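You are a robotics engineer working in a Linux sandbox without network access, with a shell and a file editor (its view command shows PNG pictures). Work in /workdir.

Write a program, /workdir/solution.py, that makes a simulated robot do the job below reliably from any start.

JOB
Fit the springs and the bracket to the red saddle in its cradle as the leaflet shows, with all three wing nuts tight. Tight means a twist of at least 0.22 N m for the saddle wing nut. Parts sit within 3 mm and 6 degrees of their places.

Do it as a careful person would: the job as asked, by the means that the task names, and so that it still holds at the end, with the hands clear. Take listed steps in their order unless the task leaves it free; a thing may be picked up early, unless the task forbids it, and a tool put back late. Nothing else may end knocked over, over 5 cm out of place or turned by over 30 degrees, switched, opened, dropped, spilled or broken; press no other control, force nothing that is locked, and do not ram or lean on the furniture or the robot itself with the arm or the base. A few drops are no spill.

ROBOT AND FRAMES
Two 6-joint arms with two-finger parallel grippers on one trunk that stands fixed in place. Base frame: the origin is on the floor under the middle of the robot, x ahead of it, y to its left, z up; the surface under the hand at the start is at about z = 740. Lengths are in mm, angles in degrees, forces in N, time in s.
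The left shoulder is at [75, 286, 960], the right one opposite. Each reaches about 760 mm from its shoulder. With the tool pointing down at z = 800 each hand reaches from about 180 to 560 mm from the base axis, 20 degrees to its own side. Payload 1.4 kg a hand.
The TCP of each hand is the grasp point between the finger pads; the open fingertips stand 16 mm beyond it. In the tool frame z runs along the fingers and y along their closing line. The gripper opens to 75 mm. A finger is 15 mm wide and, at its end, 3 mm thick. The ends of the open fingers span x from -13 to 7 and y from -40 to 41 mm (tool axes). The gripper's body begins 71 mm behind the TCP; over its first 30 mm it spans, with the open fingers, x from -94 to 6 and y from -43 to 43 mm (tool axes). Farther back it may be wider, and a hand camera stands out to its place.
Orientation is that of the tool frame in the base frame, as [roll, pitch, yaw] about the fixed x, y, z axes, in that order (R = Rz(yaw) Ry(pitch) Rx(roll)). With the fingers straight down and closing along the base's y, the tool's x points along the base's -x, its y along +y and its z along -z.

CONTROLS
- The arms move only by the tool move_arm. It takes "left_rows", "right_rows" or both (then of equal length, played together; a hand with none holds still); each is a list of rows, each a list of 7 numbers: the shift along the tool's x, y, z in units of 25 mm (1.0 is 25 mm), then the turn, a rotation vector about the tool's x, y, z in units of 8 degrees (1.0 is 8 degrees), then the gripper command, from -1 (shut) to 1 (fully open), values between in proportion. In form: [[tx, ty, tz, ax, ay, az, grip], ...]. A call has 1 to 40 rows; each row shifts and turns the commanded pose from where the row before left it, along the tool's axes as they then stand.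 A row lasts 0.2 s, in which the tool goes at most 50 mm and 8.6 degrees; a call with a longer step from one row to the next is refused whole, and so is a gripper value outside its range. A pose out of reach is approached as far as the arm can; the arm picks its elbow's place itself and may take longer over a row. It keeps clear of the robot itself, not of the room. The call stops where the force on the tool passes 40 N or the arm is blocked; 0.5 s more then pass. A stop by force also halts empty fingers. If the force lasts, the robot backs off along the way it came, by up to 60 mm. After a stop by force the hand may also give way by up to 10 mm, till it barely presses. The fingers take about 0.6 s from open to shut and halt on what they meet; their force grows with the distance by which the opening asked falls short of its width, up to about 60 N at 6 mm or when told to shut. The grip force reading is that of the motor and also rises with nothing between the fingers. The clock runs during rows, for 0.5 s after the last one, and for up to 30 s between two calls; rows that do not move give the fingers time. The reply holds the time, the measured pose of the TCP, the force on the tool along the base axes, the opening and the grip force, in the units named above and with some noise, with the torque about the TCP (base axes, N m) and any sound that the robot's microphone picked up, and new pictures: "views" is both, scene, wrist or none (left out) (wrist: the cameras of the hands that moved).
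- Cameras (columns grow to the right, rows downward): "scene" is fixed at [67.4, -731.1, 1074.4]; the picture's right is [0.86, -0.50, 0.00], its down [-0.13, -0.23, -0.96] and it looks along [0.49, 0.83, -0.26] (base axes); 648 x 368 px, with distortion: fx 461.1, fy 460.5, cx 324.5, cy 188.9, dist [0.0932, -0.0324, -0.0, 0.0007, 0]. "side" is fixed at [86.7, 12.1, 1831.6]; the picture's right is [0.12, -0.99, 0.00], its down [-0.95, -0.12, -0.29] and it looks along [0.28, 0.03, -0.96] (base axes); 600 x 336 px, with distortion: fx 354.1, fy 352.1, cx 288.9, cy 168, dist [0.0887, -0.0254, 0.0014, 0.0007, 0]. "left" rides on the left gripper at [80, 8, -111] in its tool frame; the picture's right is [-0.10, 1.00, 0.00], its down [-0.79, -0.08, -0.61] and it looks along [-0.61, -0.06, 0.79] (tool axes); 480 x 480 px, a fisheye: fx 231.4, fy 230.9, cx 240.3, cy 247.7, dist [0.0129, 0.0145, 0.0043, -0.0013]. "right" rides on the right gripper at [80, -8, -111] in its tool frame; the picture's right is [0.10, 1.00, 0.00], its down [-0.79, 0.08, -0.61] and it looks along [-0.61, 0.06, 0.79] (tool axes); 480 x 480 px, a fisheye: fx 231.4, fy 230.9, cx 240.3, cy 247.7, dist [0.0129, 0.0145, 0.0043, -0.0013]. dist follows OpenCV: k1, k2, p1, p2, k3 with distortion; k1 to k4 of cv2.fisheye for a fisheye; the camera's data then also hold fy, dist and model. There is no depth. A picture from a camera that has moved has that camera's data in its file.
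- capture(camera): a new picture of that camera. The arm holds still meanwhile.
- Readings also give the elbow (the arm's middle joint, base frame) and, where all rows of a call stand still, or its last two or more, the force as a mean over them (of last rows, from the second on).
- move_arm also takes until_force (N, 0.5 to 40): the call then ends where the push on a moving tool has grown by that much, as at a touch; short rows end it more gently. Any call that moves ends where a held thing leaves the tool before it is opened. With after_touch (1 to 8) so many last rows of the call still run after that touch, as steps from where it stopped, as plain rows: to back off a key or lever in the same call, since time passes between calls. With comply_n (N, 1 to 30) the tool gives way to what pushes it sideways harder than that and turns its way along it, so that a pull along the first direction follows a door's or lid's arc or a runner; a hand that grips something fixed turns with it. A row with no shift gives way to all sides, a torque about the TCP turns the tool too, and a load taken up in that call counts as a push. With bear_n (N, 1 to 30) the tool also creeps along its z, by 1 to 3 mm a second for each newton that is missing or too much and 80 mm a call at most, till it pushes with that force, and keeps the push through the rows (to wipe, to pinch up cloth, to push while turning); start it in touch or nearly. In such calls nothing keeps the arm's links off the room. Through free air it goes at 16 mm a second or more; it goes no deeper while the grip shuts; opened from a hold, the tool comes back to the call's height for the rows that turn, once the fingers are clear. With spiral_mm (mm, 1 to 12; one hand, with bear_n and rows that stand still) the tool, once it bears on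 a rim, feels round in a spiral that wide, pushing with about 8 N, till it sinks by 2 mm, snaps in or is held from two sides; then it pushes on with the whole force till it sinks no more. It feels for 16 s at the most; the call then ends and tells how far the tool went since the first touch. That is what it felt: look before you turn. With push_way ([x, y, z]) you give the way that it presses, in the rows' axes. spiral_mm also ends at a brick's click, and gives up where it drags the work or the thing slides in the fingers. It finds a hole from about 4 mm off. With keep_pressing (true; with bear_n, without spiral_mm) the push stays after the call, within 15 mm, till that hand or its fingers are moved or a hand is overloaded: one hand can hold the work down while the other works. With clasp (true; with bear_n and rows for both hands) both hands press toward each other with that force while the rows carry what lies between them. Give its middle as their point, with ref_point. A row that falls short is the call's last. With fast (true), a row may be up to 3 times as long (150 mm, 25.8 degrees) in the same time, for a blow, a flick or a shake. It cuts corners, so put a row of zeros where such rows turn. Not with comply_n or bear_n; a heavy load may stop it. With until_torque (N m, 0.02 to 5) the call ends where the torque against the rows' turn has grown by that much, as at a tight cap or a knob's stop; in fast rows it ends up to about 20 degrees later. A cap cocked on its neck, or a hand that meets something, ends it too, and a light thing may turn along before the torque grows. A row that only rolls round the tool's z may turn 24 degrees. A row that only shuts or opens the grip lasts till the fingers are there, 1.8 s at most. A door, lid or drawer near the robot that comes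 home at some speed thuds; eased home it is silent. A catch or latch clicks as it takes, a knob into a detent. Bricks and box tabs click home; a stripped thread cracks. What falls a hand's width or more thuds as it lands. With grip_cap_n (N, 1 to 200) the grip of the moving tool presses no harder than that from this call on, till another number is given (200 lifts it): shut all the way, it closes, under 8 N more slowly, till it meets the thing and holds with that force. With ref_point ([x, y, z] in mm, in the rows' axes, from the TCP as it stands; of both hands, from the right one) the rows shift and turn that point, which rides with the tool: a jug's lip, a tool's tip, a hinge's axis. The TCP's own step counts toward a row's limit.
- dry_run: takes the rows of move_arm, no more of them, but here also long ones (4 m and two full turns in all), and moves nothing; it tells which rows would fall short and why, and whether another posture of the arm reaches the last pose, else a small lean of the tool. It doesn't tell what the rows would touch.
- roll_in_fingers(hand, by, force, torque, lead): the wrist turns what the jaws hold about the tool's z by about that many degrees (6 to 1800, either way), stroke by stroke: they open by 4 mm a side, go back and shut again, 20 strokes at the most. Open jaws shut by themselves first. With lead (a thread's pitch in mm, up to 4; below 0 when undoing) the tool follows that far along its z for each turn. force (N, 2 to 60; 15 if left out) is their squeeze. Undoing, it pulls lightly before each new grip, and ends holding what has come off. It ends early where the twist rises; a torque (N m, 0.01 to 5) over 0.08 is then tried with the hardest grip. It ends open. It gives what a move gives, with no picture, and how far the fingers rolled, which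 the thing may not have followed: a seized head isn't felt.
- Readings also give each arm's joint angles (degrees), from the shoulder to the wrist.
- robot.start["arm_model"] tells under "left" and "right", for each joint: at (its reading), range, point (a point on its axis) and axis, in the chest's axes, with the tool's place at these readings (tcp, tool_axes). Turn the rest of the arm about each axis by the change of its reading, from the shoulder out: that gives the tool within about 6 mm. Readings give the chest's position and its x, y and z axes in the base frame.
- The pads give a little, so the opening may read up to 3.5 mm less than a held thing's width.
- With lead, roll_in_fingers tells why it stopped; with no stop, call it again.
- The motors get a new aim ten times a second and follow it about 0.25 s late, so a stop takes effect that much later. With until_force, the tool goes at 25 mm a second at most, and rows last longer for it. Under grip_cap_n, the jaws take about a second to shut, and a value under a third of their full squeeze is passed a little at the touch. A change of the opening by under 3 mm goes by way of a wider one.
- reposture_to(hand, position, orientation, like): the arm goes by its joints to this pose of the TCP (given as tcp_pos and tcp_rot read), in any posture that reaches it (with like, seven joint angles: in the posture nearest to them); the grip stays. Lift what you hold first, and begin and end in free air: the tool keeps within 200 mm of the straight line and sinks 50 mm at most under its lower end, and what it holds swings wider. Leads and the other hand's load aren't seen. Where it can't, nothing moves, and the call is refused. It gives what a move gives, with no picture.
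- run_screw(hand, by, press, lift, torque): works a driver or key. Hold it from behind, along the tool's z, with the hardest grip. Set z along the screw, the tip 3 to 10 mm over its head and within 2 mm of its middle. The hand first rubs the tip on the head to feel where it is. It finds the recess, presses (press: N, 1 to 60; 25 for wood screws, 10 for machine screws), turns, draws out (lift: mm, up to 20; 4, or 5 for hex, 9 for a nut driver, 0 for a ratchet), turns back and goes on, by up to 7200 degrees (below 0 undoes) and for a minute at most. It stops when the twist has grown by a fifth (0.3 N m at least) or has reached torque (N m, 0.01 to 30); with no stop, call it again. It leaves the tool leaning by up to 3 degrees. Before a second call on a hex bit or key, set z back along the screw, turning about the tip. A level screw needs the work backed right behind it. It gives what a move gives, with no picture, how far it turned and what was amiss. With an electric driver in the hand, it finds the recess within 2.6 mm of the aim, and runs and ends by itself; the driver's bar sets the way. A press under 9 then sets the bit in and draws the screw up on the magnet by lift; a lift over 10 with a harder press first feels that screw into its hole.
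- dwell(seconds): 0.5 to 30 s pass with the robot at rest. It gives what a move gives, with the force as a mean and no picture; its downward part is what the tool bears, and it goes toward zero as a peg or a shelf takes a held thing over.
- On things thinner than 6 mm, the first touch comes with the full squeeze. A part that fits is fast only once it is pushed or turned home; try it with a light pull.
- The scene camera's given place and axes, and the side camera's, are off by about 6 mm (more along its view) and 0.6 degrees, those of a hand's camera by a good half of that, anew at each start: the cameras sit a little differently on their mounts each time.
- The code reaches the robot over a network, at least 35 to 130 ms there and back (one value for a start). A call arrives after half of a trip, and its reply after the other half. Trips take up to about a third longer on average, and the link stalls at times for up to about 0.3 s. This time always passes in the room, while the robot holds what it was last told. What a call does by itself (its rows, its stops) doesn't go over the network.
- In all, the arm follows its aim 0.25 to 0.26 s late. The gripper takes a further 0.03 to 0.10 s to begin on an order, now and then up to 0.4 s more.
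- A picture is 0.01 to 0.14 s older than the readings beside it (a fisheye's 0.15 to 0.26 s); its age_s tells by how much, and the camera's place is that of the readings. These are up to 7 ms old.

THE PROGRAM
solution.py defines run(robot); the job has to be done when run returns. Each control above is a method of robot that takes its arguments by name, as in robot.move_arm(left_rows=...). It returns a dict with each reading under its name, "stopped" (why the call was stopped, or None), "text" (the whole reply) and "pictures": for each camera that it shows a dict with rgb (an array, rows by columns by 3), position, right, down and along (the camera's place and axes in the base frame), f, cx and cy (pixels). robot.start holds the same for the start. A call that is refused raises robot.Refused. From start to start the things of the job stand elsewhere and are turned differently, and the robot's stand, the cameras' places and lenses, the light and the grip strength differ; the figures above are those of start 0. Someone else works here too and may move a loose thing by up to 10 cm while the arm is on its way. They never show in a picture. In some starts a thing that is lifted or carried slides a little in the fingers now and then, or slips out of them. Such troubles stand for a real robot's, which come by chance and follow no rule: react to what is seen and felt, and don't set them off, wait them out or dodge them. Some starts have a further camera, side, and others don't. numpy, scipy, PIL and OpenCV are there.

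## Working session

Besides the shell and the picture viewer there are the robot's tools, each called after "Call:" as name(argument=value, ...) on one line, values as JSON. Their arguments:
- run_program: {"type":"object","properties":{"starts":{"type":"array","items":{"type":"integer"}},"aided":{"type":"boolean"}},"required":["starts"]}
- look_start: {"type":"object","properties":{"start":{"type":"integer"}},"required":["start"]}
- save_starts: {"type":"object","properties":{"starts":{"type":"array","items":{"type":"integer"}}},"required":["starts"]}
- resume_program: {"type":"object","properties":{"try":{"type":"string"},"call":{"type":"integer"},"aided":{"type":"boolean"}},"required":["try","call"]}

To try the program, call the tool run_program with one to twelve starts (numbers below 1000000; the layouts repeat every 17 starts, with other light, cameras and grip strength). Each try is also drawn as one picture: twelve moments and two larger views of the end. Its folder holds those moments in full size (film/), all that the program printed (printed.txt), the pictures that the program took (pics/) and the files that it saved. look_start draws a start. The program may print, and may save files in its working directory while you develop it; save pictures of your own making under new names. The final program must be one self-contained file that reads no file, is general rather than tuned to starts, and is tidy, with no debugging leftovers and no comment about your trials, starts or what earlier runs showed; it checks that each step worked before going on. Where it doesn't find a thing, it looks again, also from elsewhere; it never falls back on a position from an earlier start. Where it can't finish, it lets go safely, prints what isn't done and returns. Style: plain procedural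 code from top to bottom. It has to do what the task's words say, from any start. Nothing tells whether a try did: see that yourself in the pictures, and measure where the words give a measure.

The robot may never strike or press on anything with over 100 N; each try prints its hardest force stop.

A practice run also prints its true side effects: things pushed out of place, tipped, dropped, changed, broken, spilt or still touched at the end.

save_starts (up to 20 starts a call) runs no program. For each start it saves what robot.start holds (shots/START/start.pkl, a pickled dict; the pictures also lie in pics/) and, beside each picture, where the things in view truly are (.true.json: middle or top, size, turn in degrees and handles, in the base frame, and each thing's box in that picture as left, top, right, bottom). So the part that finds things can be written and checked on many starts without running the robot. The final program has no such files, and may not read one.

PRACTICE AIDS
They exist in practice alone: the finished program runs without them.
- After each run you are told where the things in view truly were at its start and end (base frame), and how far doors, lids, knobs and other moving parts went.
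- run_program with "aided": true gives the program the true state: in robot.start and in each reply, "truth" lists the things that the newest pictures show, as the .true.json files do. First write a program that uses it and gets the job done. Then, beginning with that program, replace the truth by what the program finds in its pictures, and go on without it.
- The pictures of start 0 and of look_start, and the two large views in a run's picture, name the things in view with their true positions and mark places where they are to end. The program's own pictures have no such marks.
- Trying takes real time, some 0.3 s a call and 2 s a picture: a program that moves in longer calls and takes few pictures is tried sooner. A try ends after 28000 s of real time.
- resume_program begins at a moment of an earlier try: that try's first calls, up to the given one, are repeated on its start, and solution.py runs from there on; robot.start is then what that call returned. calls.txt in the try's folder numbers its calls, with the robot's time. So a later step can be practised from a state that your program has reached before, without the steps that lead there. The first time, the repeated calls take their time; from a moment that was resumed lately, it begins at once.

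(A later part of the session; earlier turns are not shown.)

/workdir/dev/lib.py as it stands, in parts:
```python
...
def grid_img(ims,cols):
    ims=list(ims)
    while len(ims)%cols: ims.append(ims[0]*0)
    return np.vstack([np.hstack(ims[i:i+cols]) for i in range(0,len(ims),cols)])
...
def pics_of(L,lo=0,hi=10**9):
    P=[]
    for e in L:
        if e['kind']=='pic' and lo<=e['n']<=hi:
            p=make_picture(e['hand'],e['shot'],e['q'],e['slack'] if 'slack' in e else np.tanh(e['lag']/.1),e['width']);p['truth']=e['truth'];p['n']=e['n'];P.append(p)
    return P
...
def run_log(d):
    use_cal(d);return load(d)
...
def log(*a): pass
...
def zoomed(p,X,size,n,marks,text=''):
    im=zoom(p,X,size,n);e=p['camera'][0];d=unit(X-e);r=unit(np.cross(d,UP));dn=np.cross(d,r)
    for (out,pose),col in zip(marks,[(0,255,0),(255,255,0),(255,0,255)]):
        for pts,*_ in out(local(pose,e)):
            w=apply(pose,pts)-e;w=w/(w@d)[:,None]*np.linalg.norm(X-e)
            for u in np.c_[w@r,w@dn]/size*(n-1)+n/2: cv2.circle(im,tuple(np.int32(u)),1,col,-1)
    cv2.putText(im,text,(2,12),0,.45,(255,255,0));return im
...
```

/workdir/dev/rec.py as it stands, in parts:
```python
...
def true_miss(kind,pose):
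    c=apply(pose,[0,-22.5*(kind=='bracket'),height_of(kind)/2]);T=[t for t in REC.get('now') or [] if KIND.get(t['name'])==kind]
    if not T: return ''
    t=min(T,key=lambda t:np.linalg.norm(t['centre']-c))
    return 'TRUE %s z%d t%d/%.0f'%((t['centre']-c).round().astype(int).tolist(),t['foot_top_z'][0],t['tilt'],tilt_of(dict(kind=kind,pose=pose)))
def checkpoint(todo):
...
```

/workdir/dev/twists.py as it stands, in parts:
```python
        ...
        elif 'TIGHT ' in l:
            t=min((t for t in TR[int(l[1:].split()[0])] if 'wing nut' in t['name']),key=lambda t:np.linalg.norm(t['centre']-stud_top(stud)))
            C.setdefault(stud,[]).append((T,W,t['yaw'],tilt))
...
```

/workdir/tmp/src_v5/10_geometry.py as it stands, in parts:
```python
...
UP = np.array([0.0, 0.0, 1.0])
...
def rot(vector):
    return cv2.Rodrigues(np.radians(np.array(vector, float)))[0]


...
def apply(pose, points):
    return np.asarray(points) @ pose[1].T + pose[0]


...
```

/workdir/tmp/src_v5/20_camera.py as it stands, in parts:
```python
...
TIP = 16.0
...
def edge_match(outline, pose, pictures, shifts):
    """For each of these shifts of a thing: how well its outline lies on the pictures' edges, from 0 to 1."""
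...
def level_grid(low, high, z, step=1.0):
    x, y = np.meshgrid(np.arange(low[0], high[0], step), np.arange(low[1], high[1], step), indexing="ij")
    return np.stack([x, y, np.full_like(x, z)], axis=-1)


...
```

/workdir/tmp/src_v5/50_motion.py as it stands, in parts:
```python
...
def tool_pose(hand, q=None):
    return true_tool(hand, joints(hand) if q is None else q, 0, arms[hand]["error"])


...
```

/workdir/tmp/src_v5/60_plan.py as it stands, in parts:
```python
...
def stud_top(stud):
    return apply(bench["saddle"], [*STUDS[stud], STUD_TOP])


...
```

View /workdir/tmp/a.png

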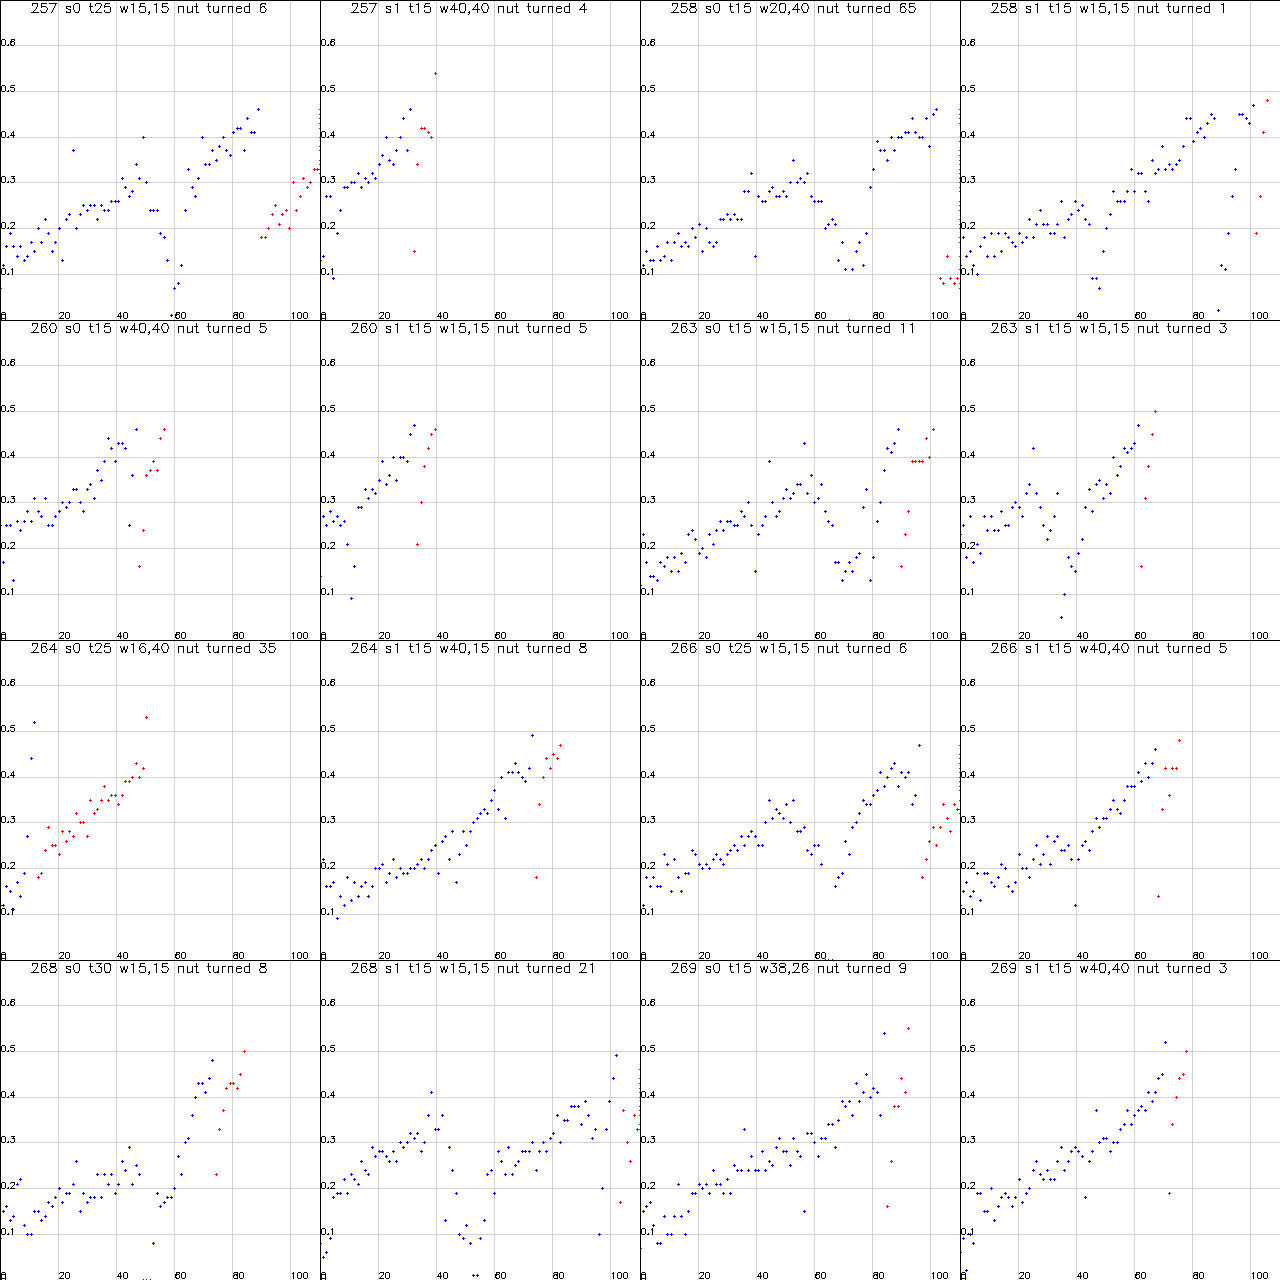

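```bash
cd /workdir && grep -B13 -m1 " TIGHT " runs/017_start264/log.txt | cut -c1-150; grep -m1 "TIGHTEN" runs/017_start264/log.txt;  echo; awk '/TIGHTEN 0/{p=1} p{print} / TIGHT /{p=0}' runs/017_start258/log.txt | awk '!/twist/ || NR%7==0' | cut -c1-150
```

```text
[780 1748]     twist 1.20 -0.84 [ 0.11 -0.05  0.12] 15.60
[781 1749]     twist 2.40 -2.10 [ 0.12 -0.03  0.12] 15.60
[782 1750]     twist 3.60 -3.06 [ 0.1  -0.14  0.16] 15.60
[783 1751]     twist 4.80 -4.40 [ 0.18 -0.11  0.15] 15.60
[784 1752]     twist 6.00 -5.59 [ 0.12 -0.13  0.11] 15.60
[789 1763] STOPPED stopped in row 18 (left hand): the torque grew by the amount asked; the commanded pose is now the measured one
[790 1764]   stroke 23 w 15.60 15.60 askew 0.03 by 46.95 short 15.93 turns 5.88 [ 0.75  0.5  -1.68] [-0.7  0.2  1. ] 0.01
[791 1764]     twist 1.20 -0.89 [ 0.18 -0.27  0.17] 15.60
[792 1766]     twist 2.40 -1.75 [ 0.08 -0.27  0.14] 15.60
[793 1767]     twist 3.60 -2.90 [ 0.08 -0.23  0.19] 15.60
[794 1768]     twist 4.80 -3.56 [0.1  0.11 0.27] 15.60
[795 1769]     twist 6.00 -4.30 [ 0.12 -0.27  0.44] 15.60
[796 1770]     twist 7.20 -4.66 [ 0.14 -0.11  0.52] 15.60
[800 1774] TIGHT TRUE [-2, 0, 0] z814 t0/0
[685 1523] TIGHTEN 0 ('left', 25, np.float64(-71.91408496229297), np.float64(18.085915037707025))

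[707 1703] TIGHTEN 0 ('left', 15, np.float64(-95.88000859882813), np.float64(84.11999140117187))
[712 1717]   stroke 0 w 39.80 39.80 askew -0.27 by 136.44 short -0.07 turns 0.57 [-0.39  0.34 -2.57] [-2.2 -0.1 -0.3] 0.06
[716 1730]   stroke 1 w 40.00 40.00 askew 0.00 by 179.75 short -0.10 turns 1.07 [-0.12 -1.09 -0.4 ] [-5.9  0.   0.7] 0.07
[720 1743]   stroke 2 w 40.00 40.00 askew 0.08 by 179.90 short -0.07 turns 1.57 [-0.02 -0.29 -0.18] [-5.1  0.5  0.7] 0.05
[724 1756]   stroke 3 w 40.00 40.00 askew 0.16 by 179.89 short -0.05 turns 2.07 [-0.41 -0.7  -0.54] [-4.7 -0.7  0.8] 0.05
[728 1769]   stroke 4 w 40.00 40.00 askew -0.01 by 179.88 short 0.24 turns 2.57 [-0.11  0.01  0.18] [-2.  -0.3  0. ] 0.01
[732 1782]   stroke 5 w 40.00 40.00 askew 0.08 by 180.33 short -0.18 turns 3.07 [-0.21 -0.87  1.31] [-3.6  0.  -0.6] 0.05
[736 1795]   stroke 6 w 40.00 40.00 askew -0.15 by 180.04 short 0.01 turns 3.57 [-0.51 -0.68  1.43] [-3.5 -0.2 -0.7] 0.01
[740 1808]   stroke 7 w 40.00 40.00 askew 0.14 by 180.15 short -0.43 turns 4.07 [-0.61 -1.47  1.35] [-4.4  0.6  0.5] 0.10
[744 1822]   stroke 8 w 39.80 39.80 askew -0.26 by 179.71 short 0.26 turns 4.57 [-0.73 -1.34  1.58] [-5.1  0.1 -0.4] 0.04
[749 1845]   stroke 9 w 39.80 39.80 askew -0.03 by 179.95 short 0.07 turns 5.07 [-0.4  -1.55  1.81] [-0.5  0.8 -0.5] 0.10
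[753 1863] STOPPED stopped in row 37 (left hand): the torque grew by the amount asked; the commanded pose is now the measured one
[754 1864]   stroke 10 w 39.80 39.80 askew -0.12 by 105.82 short 74.35 turns 5.37 [-0.7  -2.06  2.26] [-0.1 -0.1  0.2] 0.02
[755 1864]     twist 1.20 -0.42 [-0.01  0.02  0.11] 39.80
[762 1872]     twist 9.60 -8.48 [ 0.14 -0.03  0.14] 39.80
[769 1878]     twist 18.00 -16.60 [-0.03 -0.03  0.16] 39.80
[776 1885]     twist 26.40 -24.85 [ 0.02 -0.02  0.16] 39.80
[783 1892]     twist 34.80 -33.30 [-0.09  0.06  0.22] 39.80
[794 1906]     twist 3.60 -1.81 [-0.07 -0.06  0.26] 16.00
[801 1913]     twist 12.00 -9.75 [-0.02 -0.06  0.27] 16.00
[808 1920]     twist 20.40 -18.41 [-0.05 -0.02  0.27] 16.00
[815 1926]     twist 28.80 -27.51 [0.03 0.02 0.21] 15.60
[823 1937] STOPPED stopped in row 2 (left hand): the torque grew by the amount asked; the commanded pose is now the measured one
[824 1938]   stroke 12 w 39.00 38.40 askew 0.44 by 1.19 short 182.94 turns 5.56 [-0.2   0.49 -0.17] [-0.2 -0.5  0.3] -0.06
[825 1939] STOPPED stopped in row 2 (left hand): the held thing left the tool; the commanded pose is now the measured one
[826 1940]     twist 1.20 -1.06 [-0.04  0.51  0.  ] 26.00
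[835 1949] STOPPED stopped in row 3 (left hand): the torque grew by the amount asked; the commanded pose is now the measured one
[836 1950]   stroke 13 w 19.40 19.40 askew 89.30 by 0.75 short 178.18 turns 5.58 [-1.1   1.94 -2.61] [-0.6  0.  -0.1] 0.18
[837 1951]     twist 1.20 -0.00 [-0.03 -0.03  0.19] 19.40
[844 1958]     twist 9.60 -7.60 [ 0.02 -0.01  0.4 ] 19.80
[851 1965]     twist 18.00 -15.59 [0.01 0.03 0.41] 20.00
[861 1975] TIGHT TRUE [-2, 0, 0] z815 t0/0
[1211 2692] TIGHTEN 0 ('left', 15, np.float64(-95.79129681630867), np.float64(84.20870318369133))
[1224 2710] STOPPED stopped in row 3 (left hand): the torque grew by the amount asked; the commanded pose is now the measured one
[1225 2711]   stroke 1 w 16.00 16.00 askew 0.13 by 6.23 short 146.42 turns 5.67 [-0.24 -0.67  0.28] [-0.3 -1.   0.4] 0.01
[1233 2720] STOPPED stopped in row 4 (left hand): the torque grew by the amount asked; the commanded pose is now the measured one
[1234 2721]   stroke 2 w 16.00 16.00 askew 0.09 by 8.05 short 135.45 turns 5.70 [-0.54 -0.65 -0.21] [0.6 0.3 1.4] -0.02
[1236 2723]     twist 2.40 -1.39 [0.11 0.05 0.18] 16.00
[1243 2730]     twist 10.80 -9.43 [-0.06 -0.05  0.24] 16.00
[1250 2737]     twist 19.20 -17.63 [-0.1  -0.08  0.22] 16.00
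[1257 2744]     twist 27.60 -25.71 [0.02 0.07 0.35] 16.00
[1264 2751]     twist 36.00 -34.02 [ 0.02 -0.02  0.28] 16.00
[1275 2764]     twist 4.80 -2.55 [-0.02 -0.04  0.32] 40.00
[1282 2771]     twist 13.20 -10.79 [-0.01 -0.05  0.45] 40.00
[1289 2778] TIGHT TRUE [-1, -1, 0] z814 t0/0
```

```bash
cd /workdir && export OMP_NUM_THREADS=1 OPENBLAS_NUM_THREADS=1 && cat > dev/moves.py <<'E'
import sys;sys.path.insert(0,'dev')
from lib import *
L=run_log(sys.argv[1])
for e in L:
    if e['kind']=='move' and int(sys.argv[2])<=e['n']<=int(sys.argv[3]):
        t=tool_pose(e['hand'],e['q']);print(e['n'],e['hand'][0],e['q'].round(1),(e['aim']-e['q']).round(1),apply(t,TIP*UP).round(1),e['width'],e['force'],e['torque'])
E
python dev/moves.py 017_start264 785 799; grep -n "JOINT_LOW\b" src/10_geometry.py | head -2; python dev/moves.py 017_start267 1010 1027
```

```text
785 l [-11.6  37.5  89.2  28.3   0.1  -1. ] [ 0.3  0.1  0.2 -0.1  0.2  0.4] [531.1 202.8 820.2] 15.6 [ 0.4 -0.3  0.7] [ 0.12 -0.02  0.1 ]
786 l [-11.6  37.5  89.2  28.3   0.1  -1. ] [ 0.3  0.1  0.2 -0.1  0.2  0.4] [531.  202.8 820.2] 61.9 [-0.3  0.3  0.2] [-0.03  0.01  0.02]
787 l [-11.7  37.5  89.5  27.9   0.3  -0.9] [ 0.1 -0.8  1.  -0.6  0.5  0.1] [530.7 201.9 818.8] 61.9 [ 2.  -0.2 -0.7] [-0.01  0.05  0.  ]
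788 l [-11.7  37.5  89.7  27.7   0.3  -0.9] [ 0.1 -0.8  0.8 -0.4  0.5  0.1] [530.3 201.5 818.1] 15.6 [ 2.  -0.8 -0.4] [0.   0.   0.08]
790 l [-8.6 41.1 82.7 38.5 20.  46.1] [ 0.  0. -0.  0.  0.  0.] [527.9 198.  817.9] 15.6 [-0.7  0.2  1. ] [ 0.02 -0.05  0.01]
791 l [-8.4 41.4 82.3 39.  20.3 47. ] [ 0.3  0.6 -0.1  0.3  0.4  1. ] [528.  198.7 817.7] 15.6 [-1.9 -1.2 -0.6] [ 0.18 -0.27  0.17]
792 l [-8.4 41.5 82.1 39.4 20.5 47.9] [ 0.4  0.7 -0.3  0.5  0.6  1.3] [528.1 198.7 817.7] 15.6 [-3.2  0.1  0.8] [ 0.08 -0.27  0.14]
793 l [-8.4 41.9 81.4 40.3 20.8 49.1] [ 0.4  0.6 -0.1  0.3  0.6  1.4] [527.9 198.8 817.6] 15.6 [-2.9 -0.6  0.9] [ 0.08 -0.23  0.19]
794 l [-8.3 41.8 81.5 40.3 21.1 49.9] [ 0.4  0.8 -0.6  0.9  0.7  1.9] [527.9 198.7 817.7] 15.6 [-0.8 -0.4  0.4] [0.1  0.11 0.27]
795 l [-8.3 42.3 80.6 41.3 21.4 50.6] [ 0.4  0.6 -0.1  0.5  0.8  2.4] [527.8 198.7 817.5] 15.6 [-1.7 -1.4  0.8] [ 0.12 -0.27  0.44]
796 l [-8.3 42.3 80.6 41.4 21.4 51. ] [ 0.5  0.8 -0.6  1.1  1.1  3.3] [527.8 198.7 817.6] 15.6 [-1.9 -0.7  0.6] [ 0.14 -0.11  0.52]
797 l [-8.3 42.3 80.6 41.4 21.4 50.9] [ 0.3  0.1  0.3 -0.1  0.2  0.4] [527.9 198.6 817.9] 15.6 [ 0.5 -0.9  0.9] [ 0.14 -0.1   0.14]
798 l [-8.3 42.3 80.5 41.4 21.4 50.9] [ 0.3  0.1  0.3 -0.1  0.1  0.5] [528.2 198.3 818. ] 62.1 [ 1.2 -0.3  1.5] [0.   0.02 0.03]
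799 l [-8.2 40.3 76.5 48.  21.5 50.9] [ 0.1 -0.6 -0.6  0.3  0.1  0.4] [525.9 199.3 849.4] 62.1 [ 0.1 -0.2 -0.2] [ 0.04 -0.02 -0.03]
79:JOINT_LOW = np.array([-58.0, -45.0, 19.0, -87.0, -86.0, -117.0])
1010 r [ 17.4  46.   73.9  45.7 -39.8 -72.5] [ 0.1 -0.5 -0.6  0.3 -0.2  0.2] [511.6 -76.2 831.5] 15.9 [ 1.9 -0.2 -0.5] [-0.02 -0.03 -0.02]
1011 r [ 17.5  46.1  75.   43.7 -39.6 -72.8] [ 0.1  0.9 -0.3 -0.4 -0.4 -0.4] [514.1 -76.  826.2] 15.9 [ 0.  -1.6  2.8] [ 0.   -0.04  0.02]
1012 r [ 27.2  30.3 105.8   0.9   2.2   2.2] [0.3 0.1 0.7 0.8 0.3 0.1] [517.7 -78.9 826.2] 15.8 [-0.2 -0.4  1.9] [ 0.03  0.08 -0.03]
1013 r [ 27.1  30.1 105.4   1.5   2.3   2.2] [-0.  -1.9 -1.5  1.8 -0.2 -0.1] [518.  -79.3 828.4] 15.8 [ 2.8  1.7 -8.4] [-0.01 -0.17 -0.04]
1014 r [ 27.1  30.2 105.7   1.1   2.2   2.3] [ 0.1  0.2 -0.1 -0.7 -0.2 -0.2] [517.8 -79.5 826.6] 15.8 [-1.4 -0.6  0.7] [ 0.09  0.07 -0.06]
1015 r [ 27.2  30.2 105.7   1.1   2.3   2.3] [ 0.  -0.3 -0.6 -0.  -0.2  0.1] [517.6 -78.9 827.1] 15.8 [ 0.1 -0.1 -1.5] [0.11 0.   0.03]
1016 r [ 27.2  30.2 105.7   1.    2.3   2.3] [ 0.1 -0.3 -0.4  0.1 -0.1  0.1] [518.1 -78.7 827.4] 30.8 [ 0.5  0.5 -0.5] [-0.02  0.07  0.01]
1017 r [ 27.1  26.5 102.    7.9   2.2   2.2] [ 0.  -0.8 -0.8  0.7 -0.1 -0. ] [520.1 -78.5 865.4] 30.8 [-0.1 -0.3  0.4] [ 0.01 -0.03  0.  ]
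1019 r [26.5 42.5 68.8 44.8 -1.4 -4.1] [-0.3  0.8 -0.9  0.8 -0.4 -0.3] [517.5 -77.6 864. ] 61.8 [-2.1 -1.  -0.9] [ 0.   -0.02  0.  ]
1020 r [26.3 44.3 72.9 38.8 -1.8 -4.5] [-0.2  0.9  0.1 -0.3 -0.3 -0.1] [520.1 -77.6 833.2] 61.8 [-0.5  0.6  0.8] [ 0.01  0.   -0.04]
1021 r [26.2 44.3 72.8 37.  -1.7 -4.6] [-0.1  0.9  0.2  1.5 -0.4 -0. ] [527.7 -74.9 835. ] 3.0 [1.2 0.8 1.8] [-0.03  0.03  0.03]
1022 r [27.6 47.  67.5 45.2 13.9 38.4] [ 0.6  0.9  0.   1.4 -0.9  1. ] [528.3 -82.9 834.9] 3.0 [ 1.  -2.3 -0.2] [-0.06 -0.04  0.11]
1023 r [27.8 46.9 67.7 45.9 13.4 39.2] [ 0.3  0.9 -0.2  0.7 -0.5  0.2] [523.5 -80.8 833.8] 61.7 [-0.8  0.  -0.2] [ 0.   -0.04 -0.03]
1024 r [ 24.9  47.9  66.   48.8 -16.1 -50.1] [-0.2  0.9 -0.7  0.7 -0.3 -0.2] [518.7 -75.5 832.4] 61.7 [-0.5  0.5 -0.1] [-0.04  0.02 -0.03]
1025 r [ 24.8  48.4  65.   49.9 -16.2 -50.2] [-0.2  0.3  0.3 -0.4 -0.2 -0.1] [517.9 -75.8 832.2] 40.0 [-1.3  0.3  1.2] [ 0.04 -0.06 -0.01]
1026 r [27.8 46.8 68.3 45.7 13.4 38.6] [ 0.3  1.  -0.8  0.9 -0.5  0.8] [521.5 -82.2 831.7] 40.0 [-0.9 -1.5  0.6] [-0.16  0.17  0.04]
1027 r [27.9 46.8 68.4 45.7 13.3 39.1] [ 0.3  1.  -0.8  0.9 -0.4  0.3] [521.2 -81.3 831.5] 62.0 [-0.9 -1.5  0.3] [ 0.   -0.03  0.02]
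```

```bash
cd /workdir && export OMP_NUM_THREADS=1 OPENBLAS_NUM_THREADS=1 && rm -f tmp/a.png tmp/held_* && cat > dev/t_wings.py <<'E'
import sys,re;sys.path.insert(0,'dev')
from lib import *
import lib
lib.true_miss=lambda *a:''
LG=[];lib.log=lambda *a:LG.append(a);ims=[];rng=np.random.default_rng(0);O=[]
for d in sorted(glob.glob('runs/017*')):
    L=run_log(d[5:]);E={e['n']:e for e in L if e['kind']=='pic'};del L
    for l in open(d+'/log.txt'):
        if 'TIGHTEN' in l: stud=int(l.split()[3])
        elif 'TIGHT ' in l:
            p=pics_of([E[int(l[1:].split()[0])]])[0]
            t=min((t for t in p['truth'] if 'wing nut' in t['name']),key=lambda t:np.linalg.norm(t['centre']-stud_top(stud)))
            pose=np.r_[stud_top(stud)[:2],t['foot_top_z'][0]],rot((t['yaw']+rng.uniform(-30,30))*UP)
            shifts=level_grid([-5,-5],[5.1,5.1],0).reshape(-1,3);Y=np.arange(0,180,4)
            m=np.array([edge_match(partial(part_outline,'nut'),(pose[0],rot(y*UP)),[p],shifts).max() for y in Y]);e=(Y[m.argmax()]-t['yaw']+90)%180-90
            O.append((e,m.max(),m[np.abs((Y-t['yaw']+90)%180-90)>15].max()))
            if len(O)%5==0: ims.append(zoomed(p,pose[0]+10*UP,70,250,[(partial(part_outline,'nut'),(pose[0],rot(Y[m.argmax()]*UP)))]))
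print(np.array(O).T)
cv2.imwrite('tmp/a.png',grid_img(ims,5))
E
python dev/t_wings.py
```

```text
[[ 2.    1.   -1.    0.   -1.    2.    6.   -1.   -1.    1.   -2.    0.   -2.    1.    1.   -3.   -2.    2.    2.   -2.   -1.    1.    1.   -1.    2.   -1.    2.    2.   -3.    2.    1.   -1.
  -1.    2.    0.    2.    0.    2.   -2.    0.   -1.    1.    0.    0.    2.   -1.  ]
 [ 0.67  0.74  0.65  0.68  0.74  0.7   0.63  0.78  0.74  0.75  0.65  0.73  0.74  0.72  0.79  0.71  0.69  0.75  0.8   0.81  0.67  0.71  0.77  0.67  0.66  0.76  0.75  0.73  0.66  0.76  0.71  0.73
   0.73  0.66  0.68  0.71  0.57  0.7   0.68  0.61  0.73  0.77  0.82  0.79  0.76  0.78]
 [ 0.59  0.64  0.59  0.59  0.62  0.57  0.62  0.65  0.68  0.64  0.54  0.64  0.63  0.66  0.62  0.65  0.63  0.62  0.7   0.68  0.6   0.62  0.66  0.63  0.57  0.65  0.66  0.63  0.61  0.63  0.6   0.63
   0.61  0.55  0.6   0.64  0.52  0.62  0.57  0.55  0.63  0.7   0.68  0.67  0.71  0.66]]
```

View /workdir/tmp/a.png

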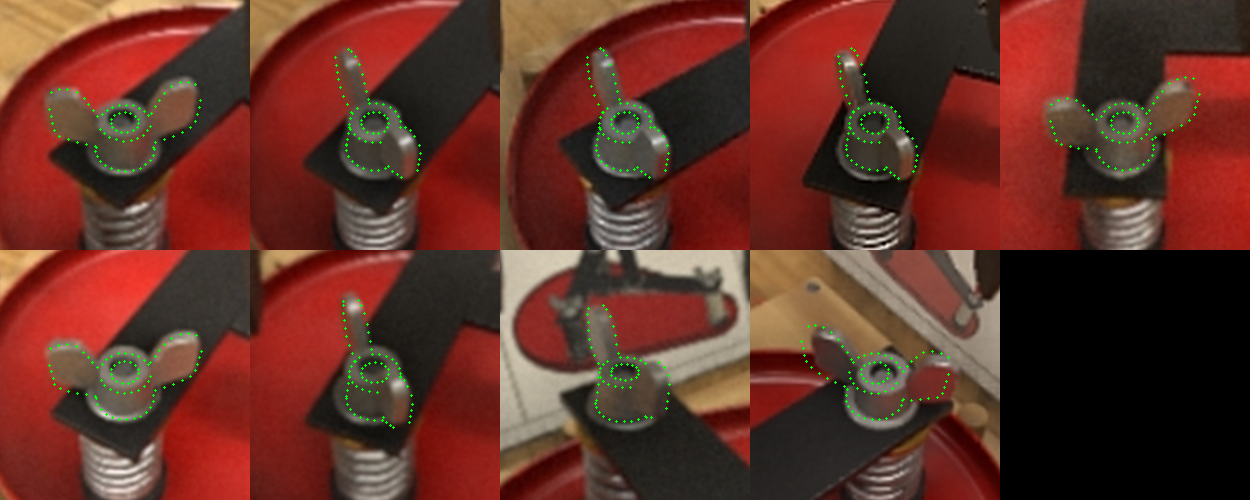

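```bash
cd /workdir; awk '/FITTED pad 1/{p=1} p' runs/017_start262/log.txt | grep -vE "found (nut|washer|cup|spring|spacer|bracket)" | cut -c1-165 | head -50; echo; awk '/FITTED washer 1/{p=1} p' runs/017_start265/log.txt | grep -vE "found (nut|cup|spring|spacer|bracket)" | cut -c1-165 | head -50
```

```text
[188 454] NOT FITTED pad 1 0.65 TRUE [-1, 0, 8] z764 t5/0
[193 465]   down [0.74 0.57 0.4 ] [-0.6  0.   1. ] trim [-0.05  0.09 -0.2   0.06 -0.1  -0.17]
[195 467]   RETRY
[199 475]   spot pad [ 0.15 -0.97 -0.14] [-0.  0. -0.] sup 0.49 TRUE [-1, 1, 0] z830 t26/24
[199 475]   saddle [-0.45 -1.   -0.74] 0.43 sup 0.73
[202 479]   landed [ 5.61 -0.62 -1.4 ] [-1.   0.9  3.9] trim [ 0.16  0.1  -0.08 -0.02  0.27 -0.01]
[203 487]   level [  0.12   0.44 -10.08] [ 0.5  1.3 -0.3]
[204 488]   sunk [ -0.11   0.84 -14.47] [-0.6  0.6  0.6]
[205 492]   lowered [1.37 0.6  6.97] [-1.8  1.3  6.7] 28.60
[206 496]   rubbed [0.76 0.85 7.14] [-1.2  0.9  2.5] 28.60
[207 497]   lowered [0.88 0.88 0.65] [0.5 0.8 5.9] 28.60
[215 513]   saddle [ 0.08 -1.42 -0.15] 0.32 sup 0.64
[215 513]   saddle [-0.07 -0.03 -0.17] 0.30 sup 0.75
[215 513]   saddle [0.16 0.02 0.02] 0.39 sup 0.54
[215 513]   seat pad [-0.46 -0.53 -0.07] tilt 1.30 sup 0.39 TRUE [-2, 0, 0] z758 t0/0
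[215 513] FITTED pad 1 1.41 TRUE [-2, 0, 0] z758 t0/0
[215 513] PLAN pad 2 [344.67 279.61 763.62] tilt 177.79 left grip 5.97 lean 7.50 w 32 False -23.20
[215 513] LOOK [344.67 279.61 763.62]
[224 541] SEARCH pad
[268 638]   found pad [351.2  286.59 764.5 ] tilt 180.00 sup 0.28 area 160.28
[268 638] PLAN pad 2 [351.2  286.59 764.5 ] tilt 180.00 left grip 10.82 lean 2.50 w 32 False -18.36
[268 638] LOOK [351.2  286.59 764.5 ]
[277 679] SEARCH pad
[322 779] SEARCH pad
[365 913] LEFT 13
[365 913] END real 1207 s, pics 114, cpu 132 s, mem 305 MB

[474 1114] FITTED washer 1 1.57 TRUE [1, 0, 1] z813 t0/0
[474 1114] PLAN washer 2 [ 294.15 -130.23  753.88] tilt 22.91 right grip -4.66 lean -7.50 w 22 False -4.83
[474 1114] LOOK [ 294.15 -130.23  753.88]
[485 1147]   found washer [ 295.25 -129.48  753.61] tilt 25.68 sup 0.54 area 199.63
[485 1147] PLAN washer 2 [ 295.25 -129.48  753.61] tilt 25.68 right grip -5.14 lean 0.00 w 22 False -5.52
[487 1154]   spot washer [0.05 0.29 0.13] [-0. -0. -0.] sup 0.75 TRUE [-3, 1, 0] z748 t24/26
[491 1160]   down [ 0.27  0.15 -0.79] [-1.3 -0.7  6.9] trim [-0.08  0.06 -0.1   0.04  0.04 -0.1 ]
[493 1162]   shut 1.40 22 [ 0.33 -9.04  1.24] [ 1.6 -0.7  4.7]
[496 1166] LOOK [ 295.3  -129.19  753.74]
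[506 1191] SEARCH washer
[544 1277] SEARCH washer
[586 1377] SEARCH washer
[624 1473] LEFT 4
[624 1473] END real 1920 s, pics 164, cpu 154 s, mem 308 MB
```

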